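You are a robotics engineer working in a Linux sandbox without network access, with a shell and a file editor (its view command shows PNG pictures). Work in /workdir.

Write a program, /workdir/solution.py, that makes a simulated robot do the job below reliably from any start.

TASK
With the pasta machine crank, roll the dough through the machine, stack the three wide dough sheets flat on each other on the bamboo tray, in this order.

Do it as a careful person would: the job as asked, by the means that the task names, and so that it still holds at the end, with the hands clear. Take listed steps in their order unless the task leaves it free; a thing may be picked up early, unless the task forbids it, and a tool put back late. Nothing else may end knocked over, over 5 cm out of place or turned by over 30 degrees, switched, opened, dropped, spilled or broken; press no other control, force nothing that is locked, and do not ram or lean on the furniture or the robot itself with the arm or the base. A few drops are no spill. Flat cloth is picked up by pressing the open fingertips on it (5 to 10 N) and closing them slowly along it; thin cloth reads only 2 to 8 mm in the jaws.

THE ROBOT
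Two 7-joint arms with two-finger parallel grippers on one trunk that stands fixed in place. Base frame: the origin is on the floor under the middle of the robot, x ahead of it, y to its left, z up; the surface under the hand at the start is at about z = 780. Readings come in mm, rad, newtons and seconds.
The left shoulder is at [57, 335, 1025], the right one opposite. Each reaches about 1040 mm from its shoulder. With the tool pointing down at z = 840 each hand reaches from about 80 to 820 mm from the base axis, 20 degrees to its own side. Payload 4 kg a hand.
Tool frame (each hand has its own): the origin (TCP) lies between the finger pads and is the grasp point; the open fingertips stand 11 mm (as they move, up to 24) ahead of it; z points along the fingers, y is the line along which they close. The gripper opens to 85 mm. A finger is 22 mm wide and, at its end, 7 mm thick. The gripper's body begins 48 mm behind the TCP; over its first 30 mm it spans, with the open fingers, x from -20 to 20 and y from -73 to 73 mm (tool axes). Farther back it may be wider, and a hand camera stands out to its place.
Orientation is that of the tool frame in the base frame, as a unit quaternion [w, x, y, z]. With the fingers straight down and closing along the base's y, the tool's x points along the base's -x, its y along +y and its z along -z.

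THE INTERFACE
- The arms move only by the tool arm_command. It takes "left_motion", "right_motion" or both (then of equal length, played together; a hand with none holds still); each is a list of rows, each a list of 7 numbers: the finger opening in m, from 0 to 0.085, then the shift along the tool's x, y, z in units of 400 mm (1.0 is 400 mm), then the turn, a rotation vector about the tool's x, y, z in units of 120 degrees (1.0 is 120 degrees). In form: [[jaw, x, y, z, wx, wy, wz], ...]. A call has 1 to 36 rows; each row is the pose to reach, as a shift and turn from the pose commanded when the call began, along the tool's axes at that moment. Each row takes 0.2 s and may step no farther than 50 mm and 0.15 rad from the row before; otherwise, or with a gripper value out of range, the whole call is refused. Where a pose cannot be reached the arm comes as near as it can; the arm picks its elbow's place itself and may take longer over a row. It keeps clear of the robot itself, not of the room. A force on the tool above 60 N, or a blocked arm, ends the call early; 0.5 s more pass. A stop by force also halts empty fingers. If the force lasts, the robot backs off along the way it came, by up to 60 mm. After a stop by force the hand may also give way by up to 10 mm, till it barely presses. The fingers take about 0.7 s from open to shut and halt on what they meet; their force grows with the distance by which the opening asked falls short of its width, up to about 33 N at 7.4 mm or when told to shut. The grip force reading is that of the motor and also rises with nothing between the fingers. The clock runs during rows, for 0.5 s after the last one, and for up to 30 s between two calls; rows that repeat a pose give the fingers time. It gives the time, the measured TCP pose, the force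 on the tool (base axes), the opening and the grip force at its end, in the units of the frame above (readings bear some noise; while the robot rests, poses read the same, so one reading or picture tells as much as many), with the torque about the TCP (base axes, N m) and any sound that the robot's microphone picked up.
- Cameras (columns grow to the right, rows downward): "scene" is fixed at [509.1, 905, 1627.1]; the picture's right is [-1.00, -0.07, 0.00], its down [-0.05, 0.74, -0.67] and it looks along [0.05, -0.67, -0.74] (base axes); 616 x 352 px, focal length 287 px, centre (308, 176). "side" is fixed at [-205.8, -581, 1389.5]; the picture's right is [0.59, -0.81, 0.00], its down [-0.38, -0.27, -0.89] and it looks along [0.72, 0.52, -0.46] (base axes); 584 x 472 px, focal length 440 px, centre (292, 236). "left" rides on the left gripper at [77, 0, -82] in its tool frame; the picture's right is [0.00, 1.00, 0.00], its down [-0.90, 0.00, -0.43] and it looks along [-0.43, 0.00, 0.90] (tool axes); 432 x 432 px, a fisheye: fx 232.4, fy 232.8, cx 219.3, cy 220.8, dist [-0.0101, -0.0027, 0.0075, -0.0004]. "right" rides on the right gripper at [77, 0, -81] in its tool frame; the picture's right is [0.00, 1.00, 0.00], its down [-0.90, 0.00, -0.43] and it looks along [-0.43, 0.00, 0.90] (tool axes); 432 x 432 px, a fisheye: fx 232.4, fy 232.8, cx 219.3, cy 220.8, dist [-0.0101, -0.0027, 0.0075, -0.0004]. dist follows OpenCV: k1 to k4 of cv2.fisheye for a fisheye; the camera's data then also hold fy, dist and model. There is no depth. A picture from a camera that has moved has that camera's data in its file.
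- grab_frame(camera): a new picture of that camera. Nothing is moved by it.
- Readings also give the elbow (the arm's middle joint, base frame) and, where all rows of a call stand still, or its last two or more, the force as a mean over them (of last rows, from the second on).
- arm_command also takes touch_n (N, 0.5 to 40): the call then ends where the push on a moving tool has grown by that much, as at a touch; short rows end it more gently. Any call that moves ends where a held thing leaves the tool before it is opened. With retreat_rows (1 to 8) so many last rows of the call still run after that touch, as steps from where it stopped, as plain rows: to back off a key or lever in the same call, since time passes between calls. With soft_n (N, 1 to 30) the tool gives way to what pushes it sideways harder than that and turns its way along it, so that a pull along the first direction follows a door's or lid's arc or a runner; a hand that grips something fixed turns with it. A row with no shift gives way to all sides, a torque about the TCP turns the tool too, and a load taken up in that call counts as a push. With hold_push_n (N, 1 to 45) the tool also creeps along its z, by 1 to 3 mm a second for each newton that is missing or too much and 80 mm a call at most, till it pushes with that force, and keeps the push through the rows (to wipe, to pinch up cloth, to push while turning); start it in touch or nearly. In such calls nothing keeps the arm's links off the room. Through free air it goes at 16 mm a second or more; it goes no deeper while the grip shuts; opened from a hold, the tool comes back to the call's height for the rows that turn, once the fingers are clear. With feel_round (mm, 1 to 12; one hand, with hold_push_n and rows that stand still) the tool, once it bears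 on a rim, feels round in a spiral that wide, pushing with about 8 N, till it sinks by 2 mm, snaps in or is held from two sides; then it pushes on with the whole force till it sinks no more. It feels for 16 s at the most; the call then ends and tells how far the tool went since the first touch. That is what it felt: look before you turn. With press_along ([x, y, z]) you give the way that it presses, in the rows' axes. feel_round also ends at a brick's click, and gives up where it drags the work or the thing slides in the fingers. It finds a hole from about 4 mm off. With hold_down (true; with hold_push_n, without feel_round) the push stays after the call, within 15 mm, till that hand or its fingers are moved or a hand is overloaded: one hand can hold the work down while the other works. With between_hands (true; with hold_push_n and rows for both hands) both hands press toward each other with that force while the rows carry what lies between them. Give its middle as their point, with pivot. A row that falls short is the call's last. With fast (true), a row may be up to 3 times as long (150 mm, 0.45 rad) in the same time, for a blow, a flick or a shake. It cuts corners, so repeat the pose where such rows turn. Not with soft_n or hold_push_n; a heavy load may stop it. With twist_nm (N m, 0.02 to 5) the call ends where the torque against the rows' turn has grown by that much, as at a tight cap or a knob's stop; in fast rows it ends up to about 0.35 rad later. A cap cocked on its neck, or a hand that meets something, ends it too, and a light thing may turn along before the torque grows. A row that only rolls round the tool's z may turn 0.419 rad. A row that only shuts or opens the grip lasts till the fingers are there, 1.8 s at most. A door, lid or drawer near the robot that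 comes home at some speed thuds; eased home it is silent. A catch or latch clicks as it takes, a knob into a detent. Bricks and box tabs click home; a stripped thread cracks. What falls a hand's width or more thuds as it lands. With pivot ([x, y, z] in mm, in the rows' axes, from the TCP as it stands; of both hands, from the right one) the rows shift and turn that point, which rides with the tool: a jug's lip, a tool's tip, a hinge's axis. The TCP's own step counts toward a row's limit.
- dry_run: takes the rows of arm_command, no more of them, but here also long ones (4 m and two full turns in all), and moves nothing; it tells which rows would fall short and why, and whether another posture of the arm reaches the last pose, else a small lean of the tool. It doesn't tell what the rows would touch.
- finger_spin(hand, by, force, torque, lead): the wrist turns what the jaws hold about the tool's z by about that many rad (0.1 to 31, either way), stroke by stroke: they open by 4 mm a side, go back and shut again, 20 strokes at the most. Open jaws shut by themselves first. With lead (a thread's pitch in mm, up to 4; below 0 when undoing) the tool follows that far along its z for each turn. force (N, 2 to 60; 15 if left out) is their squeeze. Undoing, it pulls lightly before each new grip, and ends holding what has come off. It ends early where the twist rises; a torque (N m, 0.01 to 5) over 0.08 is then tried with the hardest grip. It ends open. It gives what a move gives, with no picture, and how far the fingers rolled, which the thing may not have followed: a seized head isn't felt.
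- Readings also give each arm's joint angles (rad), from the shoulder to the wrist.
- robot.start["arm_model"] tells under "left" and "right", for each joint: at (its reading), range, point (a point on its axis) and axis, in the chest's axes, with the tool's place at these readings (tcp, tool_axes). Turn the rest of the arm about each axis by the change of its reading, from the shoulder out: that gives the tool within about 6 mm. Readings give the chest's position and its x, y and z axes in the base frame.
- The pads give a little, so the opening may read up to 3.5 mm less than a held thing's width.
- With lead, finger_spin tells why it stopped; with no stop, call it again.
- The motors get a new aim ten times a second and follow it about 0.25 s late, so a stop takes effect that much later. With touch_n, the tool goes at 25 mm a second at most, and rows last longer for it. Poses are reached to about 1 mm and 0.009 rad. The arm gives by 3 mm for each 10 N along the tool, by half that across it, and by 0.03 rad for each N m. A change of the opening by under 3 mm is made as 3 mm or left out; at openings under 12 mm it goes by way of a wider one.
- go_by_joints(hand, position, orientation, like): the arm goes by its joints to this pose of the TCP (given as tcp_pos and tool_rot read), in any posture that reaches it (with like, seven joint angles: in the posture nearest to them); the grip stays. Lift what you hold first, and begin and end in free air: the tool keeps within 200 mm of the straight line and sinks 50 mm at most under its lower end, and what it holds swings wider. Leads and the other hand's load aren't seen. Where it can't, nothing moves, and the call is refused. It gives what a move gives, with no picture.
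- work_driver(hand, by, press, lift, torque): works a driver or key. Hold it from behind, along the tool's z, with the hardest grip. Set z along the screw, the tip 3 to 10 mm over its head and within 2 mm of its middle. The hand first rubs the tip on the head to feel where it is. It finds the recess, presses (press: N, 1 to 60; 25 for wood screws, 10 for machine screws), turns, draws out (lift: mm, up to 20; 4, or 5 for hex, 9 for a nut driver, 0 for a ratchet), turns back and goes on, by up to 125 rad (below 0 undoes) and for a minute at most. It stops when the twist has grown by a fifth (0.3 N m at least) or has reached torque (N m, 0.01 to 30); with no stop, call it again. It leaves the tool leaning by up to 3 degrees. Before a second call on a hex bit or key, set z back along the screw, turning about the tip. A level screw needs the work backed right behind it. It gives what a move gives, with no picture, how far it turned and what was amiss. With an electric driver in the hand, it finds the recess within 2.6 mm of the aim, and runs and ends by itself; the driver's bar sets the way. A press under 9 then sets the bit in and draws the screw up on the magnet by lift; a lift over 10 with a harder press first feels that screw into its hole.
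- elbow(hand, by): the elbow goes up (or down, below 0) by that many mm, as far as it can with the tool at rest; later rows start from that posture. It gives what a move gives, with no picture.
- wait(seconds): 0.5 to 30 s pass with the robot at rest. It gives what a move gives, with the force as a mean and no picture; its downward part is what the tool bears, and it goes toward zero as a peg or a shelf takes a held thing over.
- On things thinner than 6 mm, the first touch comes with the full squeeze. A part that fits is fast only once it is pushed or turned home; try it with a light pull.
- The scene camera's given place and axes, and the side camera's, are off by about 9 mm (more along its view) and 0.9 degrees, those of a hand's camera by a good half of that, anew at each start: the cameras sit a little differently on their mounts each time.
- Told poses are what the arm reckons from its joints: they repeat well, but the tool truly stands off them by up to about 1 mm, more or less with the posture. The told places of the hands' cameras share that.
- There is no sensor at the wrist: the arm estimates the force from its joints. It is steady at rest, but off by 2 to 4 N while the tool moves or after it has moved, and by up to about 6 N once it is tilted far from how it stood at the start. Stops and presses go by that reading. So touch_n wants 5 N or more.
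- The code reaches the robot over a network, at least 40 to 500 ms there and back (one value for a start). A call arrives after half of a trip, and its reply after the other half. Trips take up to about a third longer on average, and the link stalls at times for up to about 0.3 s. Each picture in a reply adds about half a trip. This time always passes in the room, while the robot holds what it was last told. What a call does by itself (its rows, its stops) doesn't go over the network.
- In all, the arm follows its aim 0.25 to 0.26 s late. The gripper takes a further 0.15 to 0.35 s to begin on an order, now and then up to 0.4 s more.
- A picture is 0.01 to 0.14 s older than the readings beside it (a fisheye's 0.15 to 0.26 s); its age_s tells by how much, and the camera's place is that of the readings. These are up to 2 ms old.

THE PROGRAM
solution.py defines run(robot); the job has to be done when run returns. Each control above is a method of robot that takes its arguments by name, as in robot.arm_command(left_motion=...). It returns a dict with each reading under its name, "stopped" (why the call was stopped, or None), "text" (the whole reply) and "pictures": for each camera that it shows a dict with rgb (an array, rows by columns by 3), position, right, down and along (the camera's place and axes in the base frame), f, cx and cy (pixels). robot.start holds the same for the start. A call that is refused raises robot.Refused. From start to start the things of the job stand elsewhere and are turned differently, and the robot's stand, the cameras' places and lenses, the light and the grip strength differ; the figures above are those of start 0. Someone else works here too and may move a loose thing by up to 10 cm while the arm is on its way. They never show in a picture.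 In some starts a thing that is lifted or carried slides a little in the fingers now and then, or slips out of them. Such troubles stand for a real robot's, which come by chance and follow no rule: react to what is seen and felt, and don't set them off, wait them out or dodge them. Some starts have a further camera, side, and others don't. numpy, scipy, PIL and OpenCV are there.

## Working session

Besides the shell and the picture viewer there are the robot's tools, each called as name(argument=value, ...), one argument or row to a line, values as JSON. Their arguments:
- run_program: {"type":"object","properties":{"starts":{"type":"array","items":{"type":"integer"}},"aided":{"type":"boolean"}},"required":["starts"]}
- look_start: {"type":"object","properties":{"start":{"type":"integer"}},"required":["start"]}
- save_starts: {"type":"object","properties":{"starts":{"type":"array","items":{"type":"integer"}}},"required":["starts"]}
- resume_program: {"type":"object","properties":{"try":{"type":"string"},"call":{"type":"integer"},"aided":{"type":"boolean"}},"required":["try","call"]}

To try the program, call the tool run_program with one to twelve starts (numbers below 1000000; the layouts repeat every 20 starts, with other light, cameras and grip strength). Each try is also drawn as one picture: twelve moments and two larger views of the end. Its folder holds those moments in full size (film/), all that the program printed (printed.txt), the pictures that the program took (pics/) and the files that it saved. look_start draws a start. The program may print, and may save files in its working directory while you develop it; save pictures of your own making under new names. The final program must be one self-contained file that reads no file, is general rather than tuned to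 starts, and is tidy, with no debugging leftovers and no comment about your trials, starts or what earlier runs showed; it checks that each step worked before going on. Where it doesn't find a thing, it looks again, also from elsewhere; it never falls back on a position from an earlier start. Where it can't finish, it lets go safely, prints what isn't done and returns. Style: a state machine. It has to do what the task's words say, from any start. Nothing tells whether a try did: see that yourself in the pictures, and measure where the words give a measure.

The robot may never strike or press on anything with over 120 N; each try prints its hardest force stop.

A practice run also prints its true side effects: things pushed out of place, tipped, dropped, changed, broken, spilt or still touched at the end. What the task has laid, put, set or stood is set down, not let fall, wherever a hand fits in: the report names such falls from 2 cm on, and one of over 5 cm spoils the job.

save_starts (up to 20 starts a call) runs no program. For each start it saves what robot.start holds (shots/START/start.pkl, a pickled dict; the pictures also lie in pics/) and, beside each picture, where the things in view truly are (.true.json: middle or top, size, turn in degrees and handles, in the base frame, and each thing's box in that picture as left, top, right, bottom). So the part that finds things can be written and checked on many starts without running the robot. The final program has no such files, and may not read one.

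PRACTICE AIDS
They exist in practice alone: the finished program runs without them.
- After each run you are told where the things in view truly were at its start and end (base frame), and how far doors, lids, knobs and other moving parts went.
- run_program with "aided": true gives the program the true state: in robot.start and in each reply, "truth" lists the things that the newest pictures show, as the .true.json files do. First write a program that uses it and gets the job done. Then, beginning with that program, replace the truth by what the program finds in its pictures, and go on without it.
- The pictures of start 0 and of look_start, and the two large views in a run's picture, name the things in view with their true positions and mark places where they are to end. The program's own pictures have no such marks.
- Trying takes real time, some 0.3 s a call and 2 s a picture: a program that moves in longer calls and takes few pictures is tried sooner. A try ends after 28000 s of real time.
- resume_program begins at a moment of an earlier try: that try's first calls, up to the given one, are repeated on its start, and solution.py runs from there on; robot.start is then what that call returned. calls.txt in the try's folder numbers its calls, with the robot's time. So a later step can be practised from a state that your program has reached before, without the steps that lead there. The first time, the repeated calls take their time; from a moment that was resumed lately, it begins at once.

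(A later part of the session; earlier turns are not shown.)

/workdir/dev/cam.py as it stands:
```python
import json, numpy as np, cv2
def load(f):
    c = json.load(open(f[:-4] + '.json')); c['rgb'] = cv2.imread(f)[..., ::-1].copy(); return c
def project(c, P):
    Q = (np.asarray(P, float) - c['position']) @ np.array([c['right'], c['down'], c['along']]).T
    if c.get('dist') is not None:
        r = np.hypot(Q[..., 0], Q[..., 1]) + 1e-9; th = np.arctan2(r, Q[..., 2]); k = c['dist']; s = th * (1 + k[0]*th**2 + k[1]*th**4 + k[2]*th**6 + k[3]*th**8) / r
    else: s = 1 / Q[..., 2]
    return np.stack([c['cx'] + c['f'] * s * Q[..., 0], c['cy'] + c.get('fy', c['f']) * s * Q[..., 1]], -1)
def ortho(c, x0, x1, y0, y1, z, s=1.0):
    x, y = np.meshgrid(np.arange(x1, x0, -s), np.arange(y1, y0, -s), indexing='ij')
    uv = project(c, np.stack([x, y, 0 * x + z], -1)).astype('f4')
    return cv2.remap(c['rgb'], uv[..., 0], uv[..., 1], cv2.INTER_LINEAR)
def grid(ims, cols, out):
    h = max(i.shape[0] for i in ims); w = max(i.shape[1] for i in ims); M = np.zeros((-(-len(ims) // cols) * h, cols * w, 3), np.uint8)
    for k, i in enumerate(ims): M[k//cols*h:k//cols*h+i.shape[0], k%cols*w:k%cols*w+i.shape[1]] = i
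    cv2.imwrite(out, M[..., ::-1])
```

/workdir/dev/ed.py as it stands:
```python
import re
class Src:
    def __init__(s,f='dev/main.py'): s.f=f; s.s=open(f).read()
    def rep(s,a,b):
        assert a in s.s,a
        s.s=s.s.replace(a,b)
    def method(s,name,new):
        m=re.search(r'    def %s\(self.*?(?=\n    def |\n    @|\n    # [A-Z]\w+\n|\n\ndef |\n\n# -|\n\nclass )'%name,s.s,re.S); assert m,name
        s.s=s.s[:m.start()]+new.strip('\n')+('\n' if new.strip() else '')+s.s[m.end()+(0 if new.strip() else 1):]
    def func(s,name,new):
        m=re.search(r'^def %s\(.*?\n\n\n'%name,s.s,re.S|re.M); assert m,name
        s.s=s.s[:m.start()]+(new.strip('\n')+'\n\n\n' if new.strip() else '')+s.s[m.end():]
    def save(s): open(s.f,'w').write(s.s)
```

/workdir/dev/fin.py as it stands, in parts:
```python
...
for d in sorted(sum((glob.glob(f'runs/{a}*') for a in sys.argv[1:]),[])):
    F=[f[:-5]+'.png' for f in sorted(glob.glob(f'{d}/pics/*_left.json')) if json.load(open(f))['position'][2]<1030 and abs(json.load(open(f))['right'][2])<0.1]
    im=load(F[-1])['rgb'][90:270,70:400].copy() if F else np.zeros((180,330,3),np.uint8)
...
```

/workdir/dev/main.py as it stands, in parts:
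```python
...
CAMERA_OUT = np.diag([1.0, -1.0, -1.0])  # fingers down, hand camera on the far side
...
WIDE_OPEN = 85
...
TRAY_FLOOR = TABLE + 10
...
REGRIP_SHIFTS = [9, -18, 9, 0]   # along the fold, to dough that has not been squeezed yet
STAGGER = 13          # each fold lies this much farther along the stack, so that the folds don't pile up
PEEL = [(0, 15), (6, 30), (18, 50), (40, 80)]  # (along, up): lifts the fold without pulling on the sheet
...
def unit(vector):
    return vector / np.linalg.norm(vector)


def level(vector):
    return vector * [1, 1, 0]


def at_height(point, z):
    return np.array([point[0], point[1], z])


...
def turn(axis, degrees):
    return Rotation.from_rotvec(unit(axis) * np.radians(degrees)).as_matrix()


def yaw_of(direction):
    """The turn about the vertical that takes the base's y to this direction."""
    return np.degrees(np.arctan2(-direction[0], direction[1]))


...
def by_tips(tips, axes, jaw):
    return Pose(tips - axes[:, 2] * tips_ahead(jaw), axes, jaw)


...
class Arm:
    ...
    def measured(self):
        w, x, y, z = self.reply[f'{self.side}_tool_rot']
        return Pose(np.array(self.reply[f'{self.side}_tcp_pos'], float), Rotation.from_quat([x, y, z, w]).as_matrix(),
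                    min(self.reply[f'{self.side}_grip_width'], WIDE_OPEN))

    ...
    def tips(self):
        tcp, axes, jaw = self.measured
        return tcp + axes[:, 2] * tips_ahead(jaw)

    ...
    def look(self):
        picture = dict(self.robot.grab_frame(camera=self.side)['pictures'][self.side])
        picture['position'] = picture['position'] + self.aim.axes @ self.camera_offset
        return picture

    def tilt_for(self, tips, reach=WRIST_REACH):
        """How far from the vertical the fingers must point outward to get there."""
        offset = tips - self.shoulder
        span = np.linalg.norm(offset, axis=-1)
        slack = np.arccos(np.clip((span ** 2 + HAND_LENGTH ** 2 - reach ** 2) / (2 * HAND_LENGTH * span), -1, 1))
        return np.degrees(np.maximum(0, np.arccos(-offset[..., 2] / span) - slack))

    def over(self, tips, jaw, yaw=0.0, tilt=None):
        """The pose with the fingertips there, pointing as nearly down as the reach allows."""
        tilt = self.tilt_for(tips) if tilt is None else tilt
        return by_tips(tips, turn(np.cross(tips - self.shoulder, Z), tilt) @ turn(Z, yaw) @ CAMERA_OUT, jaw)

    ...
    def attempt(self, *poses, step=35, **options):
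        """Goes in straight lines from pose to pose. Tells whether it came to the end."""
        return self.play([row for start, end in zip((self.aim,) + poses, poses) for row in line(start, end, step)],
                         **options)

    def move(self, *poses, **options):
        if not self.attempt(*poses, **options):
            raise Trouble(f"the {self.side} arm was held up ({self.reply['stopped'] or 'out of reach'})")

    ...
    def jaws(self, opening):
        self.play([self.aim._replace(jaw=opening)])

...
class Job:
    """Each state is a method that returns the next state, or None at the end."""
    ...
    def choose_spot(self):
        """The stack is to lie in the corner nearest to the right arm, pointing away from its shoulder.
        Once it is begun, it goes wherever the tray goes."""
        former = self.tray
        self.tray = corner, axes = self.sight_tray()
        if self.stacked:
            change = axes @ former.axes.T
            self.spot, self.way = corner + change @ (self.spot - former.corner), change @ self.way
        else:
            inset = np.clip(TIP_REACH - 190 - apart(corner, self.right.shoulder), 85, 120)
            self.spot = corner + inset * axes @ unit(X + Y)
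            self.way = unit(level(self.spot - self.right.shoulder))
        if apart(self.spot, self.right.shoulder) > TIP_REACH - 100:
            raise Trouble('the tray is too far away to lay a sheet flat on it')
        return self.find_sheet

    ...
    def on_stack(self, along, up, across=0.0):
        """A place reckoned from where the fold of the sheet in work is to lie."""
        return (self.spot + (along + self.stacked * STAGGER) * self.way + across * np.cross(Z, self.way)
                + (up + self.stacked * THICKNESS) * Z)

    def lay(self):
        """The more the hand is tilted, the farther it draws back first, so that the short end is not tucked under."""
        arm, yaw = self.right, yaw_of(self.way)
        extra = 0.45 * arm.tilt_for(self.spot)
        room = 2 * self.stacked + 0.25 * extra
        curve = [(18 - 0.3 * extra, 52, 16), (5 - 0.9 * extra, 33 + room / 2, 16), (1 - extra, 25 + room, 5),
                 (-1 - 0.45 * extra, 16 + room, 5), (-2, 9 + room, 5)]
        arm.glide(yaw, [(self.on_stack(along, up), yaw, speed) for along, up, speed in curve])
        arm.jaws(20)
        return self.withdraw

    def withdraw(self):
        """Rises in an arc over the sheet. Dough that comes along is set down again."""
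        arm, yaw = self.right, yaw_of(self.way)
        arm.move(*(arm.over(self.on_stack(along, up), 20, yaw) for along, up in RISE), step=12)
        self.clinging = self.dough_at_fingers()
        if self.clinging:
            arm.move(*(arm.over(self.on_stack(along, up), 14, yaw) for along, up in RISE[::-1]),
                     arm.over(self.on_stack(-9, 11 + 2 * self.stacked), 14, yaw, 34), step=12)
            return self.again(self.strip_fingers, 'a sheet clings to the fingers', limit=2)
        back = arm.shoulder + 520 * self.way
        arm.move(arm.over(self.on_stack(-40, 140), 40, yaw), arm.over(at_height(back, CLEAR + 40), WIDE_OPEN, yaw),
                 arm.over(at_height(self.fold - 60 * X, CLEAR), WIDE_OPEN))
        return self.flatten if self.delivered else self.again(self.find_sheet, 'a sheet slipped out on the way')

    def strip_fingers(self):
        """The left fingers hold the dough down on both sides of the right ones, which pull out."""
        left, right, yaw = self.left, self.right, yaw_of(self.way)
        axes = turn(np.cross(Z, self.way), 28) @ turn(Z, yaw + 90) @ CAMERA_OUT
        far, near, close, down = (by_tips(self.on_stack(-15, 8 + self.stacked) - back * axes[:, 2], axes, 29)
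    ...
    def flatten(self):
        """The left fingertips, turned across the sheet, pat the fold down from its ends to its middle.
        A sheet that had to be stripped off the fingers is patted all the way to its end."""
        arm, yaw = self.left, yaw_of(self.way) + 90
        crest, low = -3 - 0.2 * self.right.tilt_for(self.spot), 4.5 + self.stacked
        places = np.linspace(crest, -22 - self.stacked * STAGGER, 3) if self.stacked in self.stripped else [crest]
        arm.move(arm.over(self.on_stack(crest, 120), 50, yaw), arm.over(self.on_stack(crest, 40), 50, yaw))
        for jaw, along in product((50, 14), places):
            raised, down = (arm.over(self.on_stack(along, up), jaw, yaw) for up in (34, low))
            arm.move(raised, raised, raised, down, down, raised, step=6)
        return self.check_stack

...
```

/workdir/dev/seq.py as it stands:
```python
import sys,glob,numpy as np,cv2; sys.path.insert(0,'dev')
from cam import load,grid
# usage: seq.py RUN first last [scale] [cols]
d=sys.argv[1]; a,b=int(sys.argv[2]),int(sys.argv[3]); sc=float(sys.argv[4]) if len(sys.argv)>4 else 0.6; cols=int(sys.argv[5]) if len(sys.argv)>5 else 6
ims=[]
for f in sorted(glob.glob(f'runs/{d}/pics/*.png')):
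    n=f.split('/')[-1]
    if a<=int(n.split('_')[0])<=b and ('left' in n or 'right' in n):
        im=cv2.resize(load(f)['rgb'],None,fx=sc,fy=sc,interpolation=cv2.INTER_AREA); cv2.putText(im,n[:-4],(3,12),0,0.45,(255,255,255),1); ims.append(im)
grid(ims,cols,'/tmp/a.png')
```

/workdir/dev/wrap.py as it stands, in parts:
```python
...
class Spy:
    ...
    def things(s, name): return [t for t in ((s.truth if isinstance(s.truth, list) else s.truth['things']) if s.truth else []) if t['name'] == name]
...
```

View /tmp/a.png

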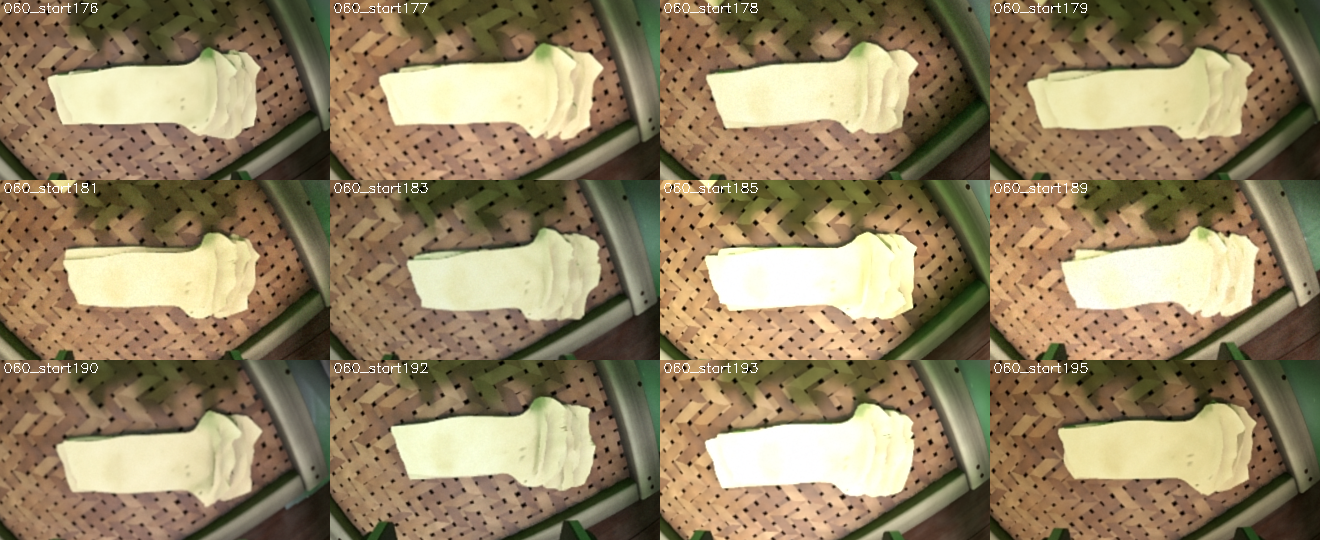

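View /workdir/runs/060_start195/film.png

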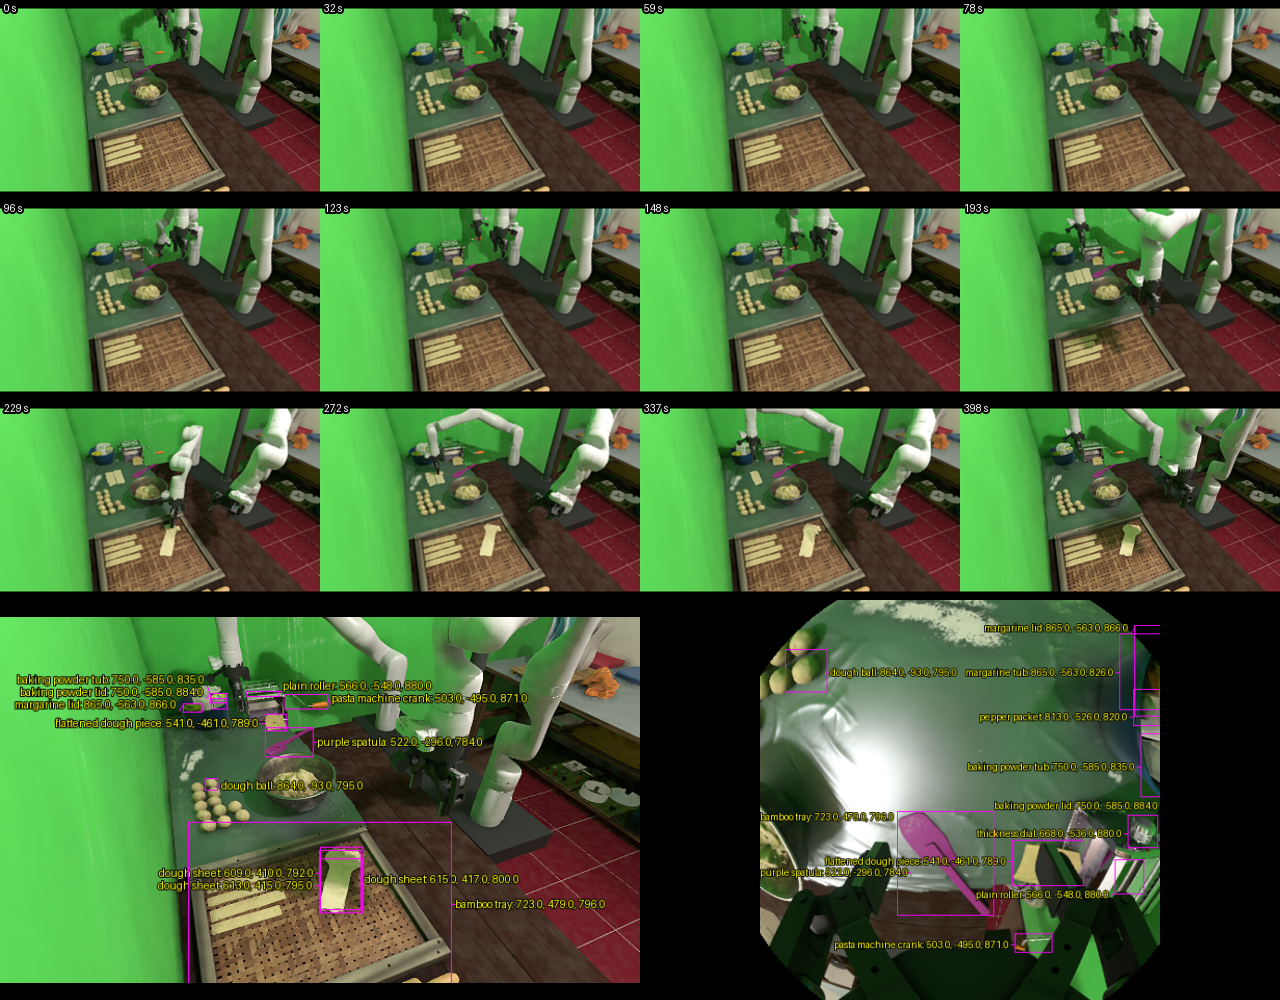

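```bash
cd /workdir; ls dev; grep -l -i -E "spread|smooth" dev/e*.py
```

```text
a.png
b.png
c.png
cam.py
closings.py
d.png
e1.py
e10.py
e11.py
e12.py
e13.py
e14.py
e15.py
e16.py
e17.py
e18.py
e19.py
e2.py
e20.py
e21.py
e22.py
e23.py
e24.py
e25.py
e26.py
e27.py
e28.py
e29.py
e3.py
e4.py
e5.py
e6.py
e7.py
e8.py
e9.py
ed.py
ends.py
fin.py
hard.py
inject.py
k1.py
l.sh
lib.py
lint.py
m.py
m_right.png
m_scene.png
main.py
main_v1.py
main_v2.py
main_v3.py
main_v4.py
mont.py
mont2.py
ncl.py
p.sh
queue.txt
res.py
res2.py
res3.py
res4.py
s.sh
seq.py
skip.py
summ.py
t_col.py
t_handle.py
t_lift.py
t_piece.py
t_rolled.py
t_sheets.py
t_stack.py
tail.py
v.py
v28.py
v29.py
wrap.py
z.py
dev/e14.py
dev/e9.py
```

```bash
cd /workdir; cp dev/main.py dev/main5.py; cat > /tmp/e.py <<'EOF'
import sys; sys.path.insert(0,'dev')
from ed import Src
s=Src('dev/main5.py')
s.rep("STAGGER = 13 ","UNFOLD = 34\nDEPTH = 0.6\nSTAGGER = 0 ")
s.rep("85, 120)","95, 135)")
s.rep("room = 2 * self.stacked + 0.25 * extra","room = 0.5 * self.stacked + 0.25 * extra")
s.rep('''        arm.jaws(20)
        return self.withdraw
''','''        arm.jaws(20)
        return self.unfold

    def unfold(self):
        """The nearer fingertip draws the short end back, till the fold is gone."""
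        arm, yaw = self.right, yaw_of(self.way)
        axes = arm.over(self.spot, 0, yaw, max(arm.tilt_for(self.on_stack(20, 25)), 15)).axes
        wide = 20 + UNFOLD

        def fingers(along, up, jaw=wide):
            return by_tips(self.on_stack(along, up) - (jaw / 2 + 7) * axes[:, 1], axes, jaw)

        arm.move(fingers(-19, 13, 20), fingers(-19, 13), fingers(-19, 13), fingers(-19, 13), step=4)
        arm.attempt(fingers(-17, -6), step=2, touch_n=5)
        height = arm.measured.tcp[2] - fingers(0, 0).tcp[2]
        PEEK(self, f'touch {height:.1f}')
        arm.attempt(fingers(-17, height - DEPTH), fingers(-17 - UNFOLD, height - DEPTH), step=4)
        PEEK(self, 'drawn')
        arm.move(fingers(-17 - UNFOLD, 22), step=10)
        return self.withdraw
''')
s.rep("crest, low = -3 - 0.2 * self.right.tilt_for(self.spot), 4.5 + self.stacked","crest, low = -15, 4 + 0.5 * self.stacked\n        TOPVIEW(self)")
s.save()
EOF
python3 /tmp/e.py; cat > dev/skip5.py <<'EOF'

def PEEK(j, t): print(t, f'F{j.right.reply["right_wrist_force"][2]:.0f}', end=' '); j.left.look()
def TOPVIEW(j):
    pose = j.left.over(j.on_stack(60, 130, 15), WIDE_OPEN, yaw_of(j.way)); j.left.move(pose, pose); j.left.look()
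def SETUP(j):
    def skip():
        c = j.robot.things('pasta machine crank')[0]['centre']; j.hub = np.array([337, c[1] - 12, 880.]); j.machine = turn(Z, -3.5); j.rolled = True
        return j.choose_spot
    j.find_crank = skip
EOF
cat dev/main5.py dev/wrap.py dev/skip5.py > solution.py; python3 -c "import ast;ast.parse(open('solution.py').read())"
```

```text
(no output)
```

run_program(
  starts=[172,145,101],
  aided=true,
)

```text
start 172: the program ran to its end; ended at 243 s after 118 calls; force stops 0; side effects: none; picture: runs/061_start172/film.png
truly, at the start (base frame, mm): pasta machine crank middle [503.0, -495.0, 871.0], turned to -0.0 degrees (shut 0.0, open 360.0); flattened dough piece middle [532.0, -547.0, 901.0]; dough sheet middle [804.0, -276.0, 782.0]; dough sheet middle [740.0, -286.0, 782.0]; dough sheet middle [676.0, -285.0, 782.0]; bamboo tray middle [695.0, 449.0, 796.0], turned -97.0 degrees; purple spatula middle [522.0, -296.0, 784.0], turned -151.0 degrees; dough lump middle [616.0, 74.0, 827.0]; floury dough bowl middle [608.0, 58.0, 827.0], turned -90.0 degrees; plain roller middle [566.0, -548.0, 880.0], turned to -0.0 degrees (shut 0.0, open 360.0)
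truly, at the end (base frame, mm): pasta machine crank middle [503.0, -495.0, 871.0], turned to -0.0 degrees (shut 0.0, open 360.0); flattened dough piece middle [532.0, -547.0, 901.0]; dough sheet middle [564.0, 407.0, 797.0]; dough sheet middle [549.0, 391.0, 794.0]; dough sheet middle [552.0, 394.0, 792.0]; bamboo tray middle [695.0, 449.0, 796.0], turned -97.0 degrees; thickness dial middle [668.0, -536.0, 880.0], turned to 45.0 degrees (shut 0.0, open 270.0); purple spatula middle [522.0, -296.0, 784.0], turned -151.0 degrees; pepper packet middle [813.0, -526.0, 820.0]; baking powder lid middle [750.0, -585.0, 884.0], turned 100.0 degrees; plain roller middle [566.0, -548.0, 880.0], turned to -0.0 degrees (shut 0.0, open 360.0); baking powder tub middle [750.0, -585.0, 835.0], turned 100.0 degrees; margarine lid middle [865.0, -563.0, 866.0], turned -65.0 degrees; dough ball middle [864.0, -93.0, 795.0]; margarine tub middle [865.0, -563.0, 826.0], turned -65.0 degrees; blue plastic basin middle [814.0, -586.0, 829.0], turned -90.0 degrees
truly, parts that move: pasta machine crank turns from 0 (shut) to 360 (open) degrees: -0 at the start, -0 to -0 on the way, -0 at the end; plain roller turns from 0 (shut) to 360 (open) degrees: -0 at the start, -0 to -0 on the way, -0 at the end; thickness dial turns from 0 (shut) to 270 (open) degrees: 45 at the start, 45 to 45 on the way, 45 at the end; right wide noodle roller turns from 0 (shut) to 360 (open) degrees: 0 at the start, 0 to 0 on the way, 0 at the end; left fine noodle roller turns from 0 (shut) to 360 (open) degrees: 0 at the start, 0 to 0 on the way, 0 at the end

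start 145: the program ran to its end; ended at 286 s after 118 calls; force stops 0; side effects: none; picture: runs/061_start145/film.png
truly, at the start (base frame, mm): pasta machine crank middle [503.0, -595.0, 871.0], turned to -0.0 degrees (shut 0.0, open 360.0); flattened dough piece middle [532.0, -647.0, 901.0]; dough sheet middle [804.0, -376.0, 782.0]; dough sheet middle [740.0, -385.0, 782.0]; dough sheet middle [676.0, -385.0, 782.0]; bamboo tray middle [678.0, 338.0, 796.0], turned -87.0 degrees; purple spatula middle [522.0, -396.0, 784.0], turned -151.0 degrees; dough lump middle [616.0, -26.0, 827.0]; floury dough bowl middle [608.0, -42.0, 827.0], turned -90.0 degrees; plain roller middle [566.0, -648.0, 880.0], turned to -0.0 degrees (shut 0.0, open 360.0); thickness dial middle [668.0, -636.0, 880.0], turned to 45.0 degrees (shut 0.0, open 270.0); left wide noodle roller middle [563.0, -699.0, 887.0], turned to 0.0 degrees (shut 0.0, open 360.0); right wide noodle roller middle [562.0, -716.0, 887.0], turned to 0.0 degrees (shut 0.0, open 360.0); left fine noodle roller middle [561.0, -735.0, 887.0], turned to 0.0 degrees (shut 0.0, open 360.0); right fine noodle roller middle [560.0, -752.0, 887.0], turned to 0.0 degrees (shut 0.0, open 360.0)
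truly, at the end (base frame, mm): pasta machine crank middle [503.0, -595.0, 871.0], turned to -0.0 degrees (shut 0.0, open 360.0); flattened dough piece middle [532.0, -647.0, 901.0]; dough sheet middle [524.0, 269.0, 802.0]; dough sheet middle [577.0, 282.0, 794.0]; dough sheet middle [590.0, 295.0, 791.0]; bamboo tray middle [678.0, 338.0, 796.0], turned -87.0 degrees; thickness dial middle [668.0, -636.0, 880.0], turned to 45.0 degrees (shut 0.0, open 270.0); purple spatula middle [522.0, -396.0, 784.0], turned -151.0 degrees; plain roller middle [566.0, -648.0, 880.0], turned to -0.0 degrees (shut 0.0, open 360.0); pepper packet middle [813.0, -626.0, 820.0]; baking powder lid middle [750.0, -685.0, 884.0], turned 100.0 degrees; baking powder tub middle [750.0, -685.0, 835.0], turned 100.0 degrees; margarine lid middle [865.0, -662.0, 866.0], turned -65.0 degrees; left wide noodle roller middle [563.0, -699.0, 887.0], turned to 0.0 degrees (shut 0.0, open 360.0); margarine tub middle [865.0, -662.0, 826.0], turned -65.0 degrees; blue plastic basin middle [814.0, -686.0, 829.0], turned -90.0 degrees
truly, parts that move: pasta machine crank turns from 0 (shut) to 360 (open) degrees: -0 at the start, -0 to -0 on the way, -0 at the end; plain roller turns from 0 (shut) to 360 (open) degrees: -0 at the start, -0 to -0 on the way, -0 at the end; thickness dial turns from 0 (shut) to 270 (open) degrees: 45 at the start, 45 to 45 on the way, 45 at the end; left wide noodle roller turns from 0 (shut) to 360 (open) degrees: 0 at the start, 0 to 0 on the way, 0 at the end; right wide noodle roller turns from 0 (shut) to 360 (open) degrees: 0 at the start, 0 to 0 on the way, 0 at the end; left fine noodle roller turns from 0 (shut) to 360 (open) degrees: 0 at the start, 0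 to 0 on the way, 0 at the end; right fine noodle roller turns from 0 (shut) to 360 (open) degrees: 0 at the start, 0 to 0 on the way, 0 at the end

start 101: the program ran to its end; ended at 244 s after 125 calls; force stops 0; side effects: none; picture: runs/061_start101/film.png
truly, at the start (base frame, mm): pasta machine crank middle [503.0, -495.0, 871.0], turned to -0.0 degrees (shut 0.0, open 360.0); flattened dough piece middle [532.0, -547.0, 901.0]; dough sheet middle [804.0, -276.0, 782.0]; dough sheet middle [740.0, -286.0, 782.0]; dough sheet middle [676.0, -285.0, 782.0]; bamboo tray middle [636.0, 440.0, 796.0], turned -83.0 degrees; dough lump middle [616.0, 74.0, 827.0]; floury dough bowl middle [608.0, 58.0, 827.0], turned -90.0 degrees; purple spatula middle [522.0, -296.0, 784.0], turned -151.0 degrees; dough ball middle [797.0, 105.0, 797.0]; dough ball middle [811.0, 57.0, 797.0]
truly, at the end (base frame, mm): pasta machine crank middle [503.0, -495.0, 871.0], turned to -0.0 degrees (shut 0.0, open 360.0); flattened dough piece middle [532.0, -547.0, 901.0]; dough sheet middle [557.0, 387.0, 797.0]; dough sheet middle [553.0, 380.0, 794.0]; dough sheet middle [561.0, 400.0, 792.0]; bamboo tray middle [636.0, 440.0, 796.0], turned -83.0 degrees; thickness dial middle [668.0, -536.0, 880.0], turned to 45.0 degrees (shut 0.0, open 270.0); purple spatula middle [522.0, -296.0, 784.0], turned -151.0 degrees; pepper packet middle [813.0, -526.0, 820.0]; plain roller middle [566.0, -548.0, 880.0], turned to -0.0 degrees (shut 0.0, open 360.0); baking powder lid middle [750.0, -585.0, 884.0], turned 100.0 degrees; baking powder tub middle [750.0, -585.0, 835.0], turned 100.0 degrees; margarine lid middle [865.0, -563.0, 866.0], turned -65.0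 degrees; margarine tub middle [865.0, -563.0, 826.0], turned -65.0 degrees; blue plastic basin middle [814.0, -586.0, 829.0], turned -90.0 degrees; dough ball middle [864.0, -93.0, 795.0]
truly, parts that move: pasta machine crank turns from 0 (shut) to 360 (open) degrees: -0 at the start, -0 to -0 on the way, -0 at the end; thickness dial turns from 0 (shut) to 270 (open) degrees: 45 at the start, 45 to 45 on the way, 45 at the end; plain roller turns from 0 (shut) to 360 (open) degrees: -0 at the start, -0 to -0 on the way, -0 at the end; right wide noodle roller turns from 0 (shut) to 360 (open) degrees: 0 at the start, 0 to 0 on the way, 0 at the end; left fine noodle roller turns from 0 (shut) to 360 (open) degrees: 0 at the start, 0 to 0 on the way, 0 at the end; right fine noodle roller turns from 0 (shut) to 360 (open) degrees: 0 at the start, 0 to 0 on the way, 0 at the end
```

```bash
cd /workdir; cat > dev/log.sh <<'EOF'
for d in runs/$1_start*; do echo $d; grep -v '^hub' $d/printed.txt | tr -s ' ' | grep -v '^ *$' | sed -E 's/ wall[0-9]+//; s/same //g; s/lifted0 //; s/pinch [0-9.\/]+ //; s/ lay [0-9.\/]+//; s/The dough is rolled and the sheets are stacked./OK/'; done
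EOF
bash dev/log.sh 061; cp dev/main.py solution.py
```

```text
runs/061_start101
tray err [-1.9 2.5] tilt 18
[5.4]6.1/2.8 [5.0]4.5/2.4 lift 3.8/1.8 carry 3.8/1.4 #24 touch -1.6 F1 drawn F1 wit top16 [-27 -21 189 199] stack[238 56] che top8 [-27 -19 189 199] t86.2
[5.4]5.8/2.7 [5.0]4.5/3.0 lift 3.8/1.9 carry 3.5/1.7 #60 touch -3.2 F2 drawn F-1 wit top28 [-29 -22 152 162] stack[264 58] che top14 [-23 -19 162 164] t157.0
[5.4]5.8/1.8 [5.0]4.8/1.2 lift 4.8/1.0 lifted1047 carry 4.8/0.5 #108 touch -1.9 F3 drawn F-0 wit top23 [-18 -17 136 151] stack[275 63] che top17 [-28 -17 136 151] t242.2
Not done: sheet 2 does not lie flat and in line on the stack; sheet 3 does not lie flat and in line on the stack
runs/061_start145
tray err [-8.4 -0.1] tilt 8
[5.4]4.3/3.0 lift 4.1/1.4 carry 4.1/1.1 #22 touch 0.3 F3 drawn F-1 wit top16 [-31 -30 189 198] stack[237 56] che top10 [-31 -29 189 198] t100.3
[5.4]4.3/2.8 lift 4.1/1.6 carry 3.5/0.9 #56 touch -2.2 F4 drawn F0 wit top22 [-22 -20 152 162] stack[265 56] che top12 [-21 -18 152 162] t183.2
[5.4]3.5/3.8 lift 3.2/2.4 carry 3.2/1.3 #101 touch 0.5 F2 drawn F2 wit top50 [-86 -46 70 82] stack[272 73] che top50 [-86 -46 70 82] t283.0
Not done: sheet 2 does not lie flat and in line on the stack; sheet 3 does not lie flat and in line on the stack
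runs/061_start172
tray err [-3.6 -2.4] tilt 22
[5.4]4.4/2.8 lift 4.0/1.1 carry 4.0/1.0 #22 touch 0.1 F2 drawn F0 wit top23 [-42 -35 153 165] stack[221 59] che top17 [-42 -37 153 165] t85.6
[5.4]4.0/3.3 lift 3.6/2.0 carry 3.2/0.9 #56 touch -0.8 F0 drawn F1 lifted17 wit top21 [-43 -35 135 135] stack[230 61] che top13 [-41 -34 135 135] t156.1
[5.4]3.6/4.1 lift 3.2/2.8 carry 2.9/1.9 #101 touch -6.3 F4 drawn F3 lifted17 wit top23 [-28 -26 139 154] stack[225 64] che top16 [-28 -25 139 154] t239.6
OK
```

```bash
cd /workdir && cat > dev/tops.py <<'EOF'
import sys,glob,json,numpy as np,cv2; sys.path.insert(0,'dev')
from cam import load,grid
# usage: tops.py 0NN cols [step] -> all close left top views
ims=[]
for d in sorted(glob.glob(f'runs/{sys.argv[1]}*')):
    F=[f[:-5]+'.png' for f in sorted(glob.glob(f'{d}/pics/*_left.json')) if json.load(open(f))['position'][2]<1036 and abs(json.load(open(f))['right'][2])<0.1]
    for f in F[::int(sys.argv[3]) if len(sys.argv)>3 else 1]:
        im=load(f)['rgb'][100:260,90:400].copy(); cv2.putText(im,d[14:]+' '+f[-12:-9],(3,12),0,0.45,(255,255,255),1); ims.append(im)
grid(ims,int(sys.argv[2]),'/tmp/a.png')
EOF
python3 dev/tops.py 061 6; ls runs/061_start145/pics/*.png | xargs -n1 basename | tr '\n' ' '
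```

```text
000_left.png 000_right.png 000_scene.png 000_side.png 001_scene.png 004_left.png 008_right.png 009_left.png 012_left.png 014_right.png 034_left.png 036_left.png 040_left.png 044_left.png 051_left.png 054_right.png 055_left.png 057_left.png 060_right.png 079_left.png 081_left.png 085_left.png 089_left.png 096_left.png 098_right.png 099_left.png 101_left.png 104_right.png 111_right.png 112_left.png 114_left.png 116_right.png 133_left.png 135_left.png 139_left.png 142_left.png 148_left.png 
```

View /tmp/a.png

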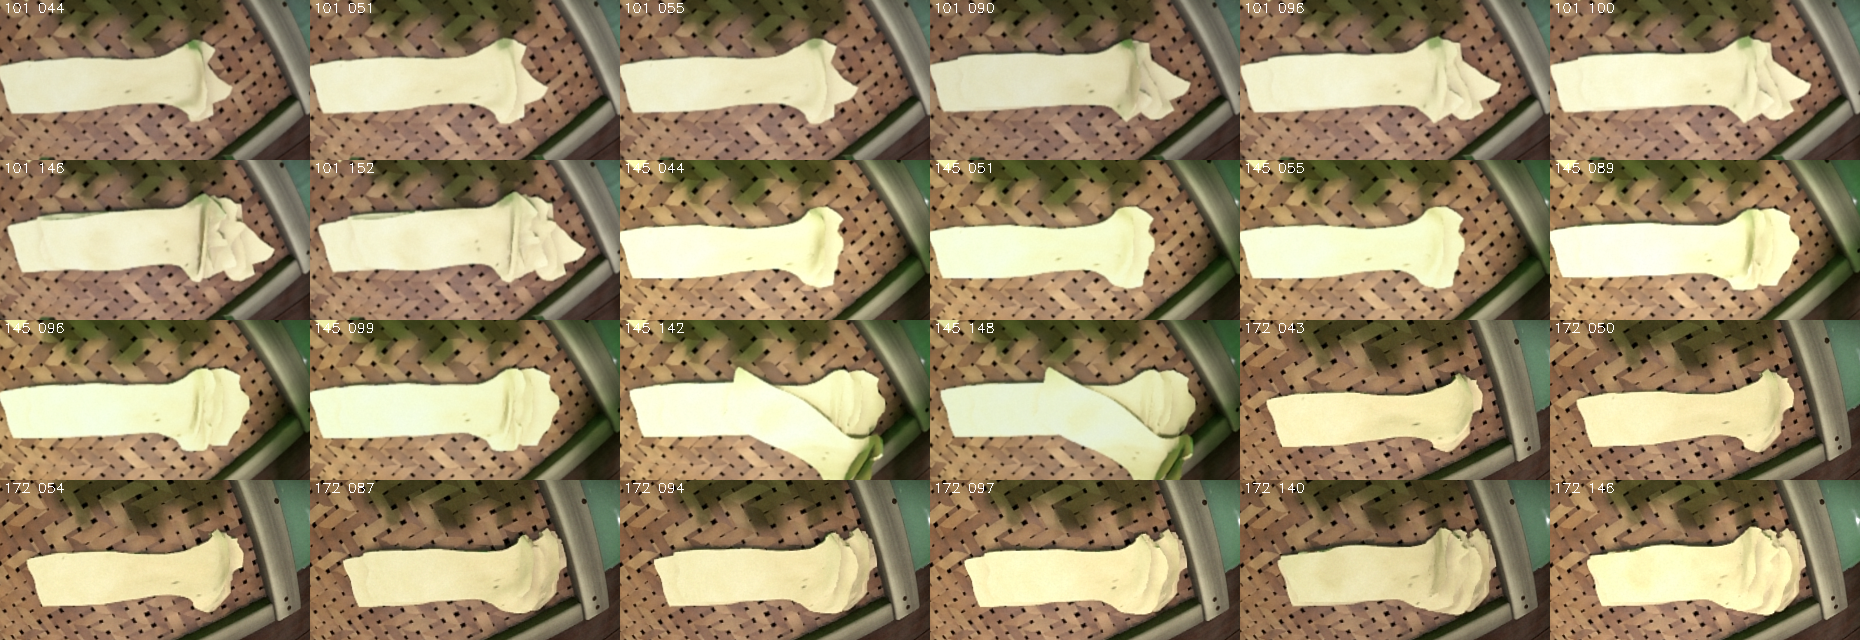

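```bash
cd /workdir; python3 dev/seq.py 061_start145 133 139 1.0 3
```

```text
(no output)
```

View /tmp/a.png

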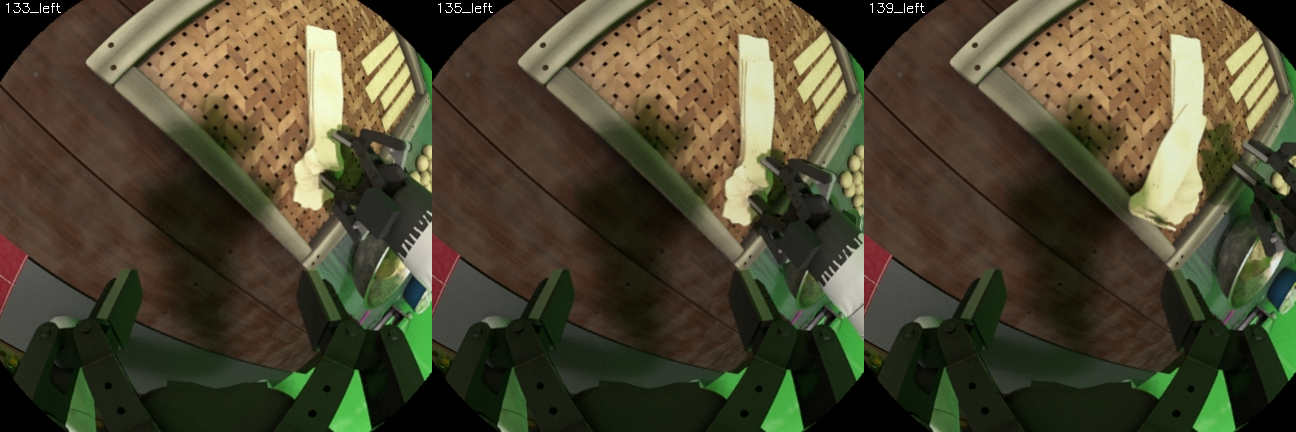

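```bash
cd /workdir && tail -5 runs/055_start112/calls.txt; cat > dev/res5.py <<'EOF'

# ---- dev: resume at check_stack's picture of the third sheet
def run(robot):
    try: run_(Spy(robot))
    except Exception: print(traceback.format_exc()[-600:])
    raise SystemExit('probe only')
def run_(robot):
    j = Job(robot); j.stacked = 2; a = j.left
    j.way = unit(level(-a.aim.axes[:, 1])); j.spot = np.zeros(3); j.spot = at_height(a.tips - j.on_stack(60, 130, 15), TRAY_FLOOR)
    yaw = yaw_of(j.way) + 90; crest = -3 - 0.2 * j.right.tilt_for(j.spot)
    def tops(): a.look(); return sorted((int(t['top_z'] - 790), int(t['centre'][2] - 790)) for t in robot.things('dough sheet'))
    def side():
        for s in (1,):
            axes = turn(j.way, 35 * s) @ turn(Z, yaw) @ CAMERA_OUT
            p = by_tips(j.on_stack(0, 45, 70 * s), turn(j.way, -35 * s) @ turn(Z, yaw) @ CAMERA_OUT, 85); a.move(a.over(j.on_stack(0, 80), 85, yaw), p, p); print('side', tops()); a.move(a.over(j.on_stack(0, 70), 85, yaw))
    def pat(jaw, along, low):
        raised, down = (a.over(j.on_stack(crest + along, up), jaw, yaw) for up in (34, low))
        a.move(raised, raised, raised, down, down, step=6); f = a.reply['left_wrist_force'][2]; h = a.tips[2] - 790
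        a.move(raised, step=12); print(jaw, along, low, f'F{f:.0f} h{h:.1f}', tops())
    side()
    for p in ((68, 0, 6.5), (32, 0, 6.5), (50, 0, 5), (14, 0, 5), (50, -18, 5), (14, -18, 5)): pat(*p)
    side()
EOF
cat dev/main.py dev/wrap.py dev/res5.py > solution.py
```

```text
91 224.9 s arm_command
92 228.4 s arm_command
93 232.2 s arm_command
94 232.6 s grab_frame
95 235.1 s arm_command
```

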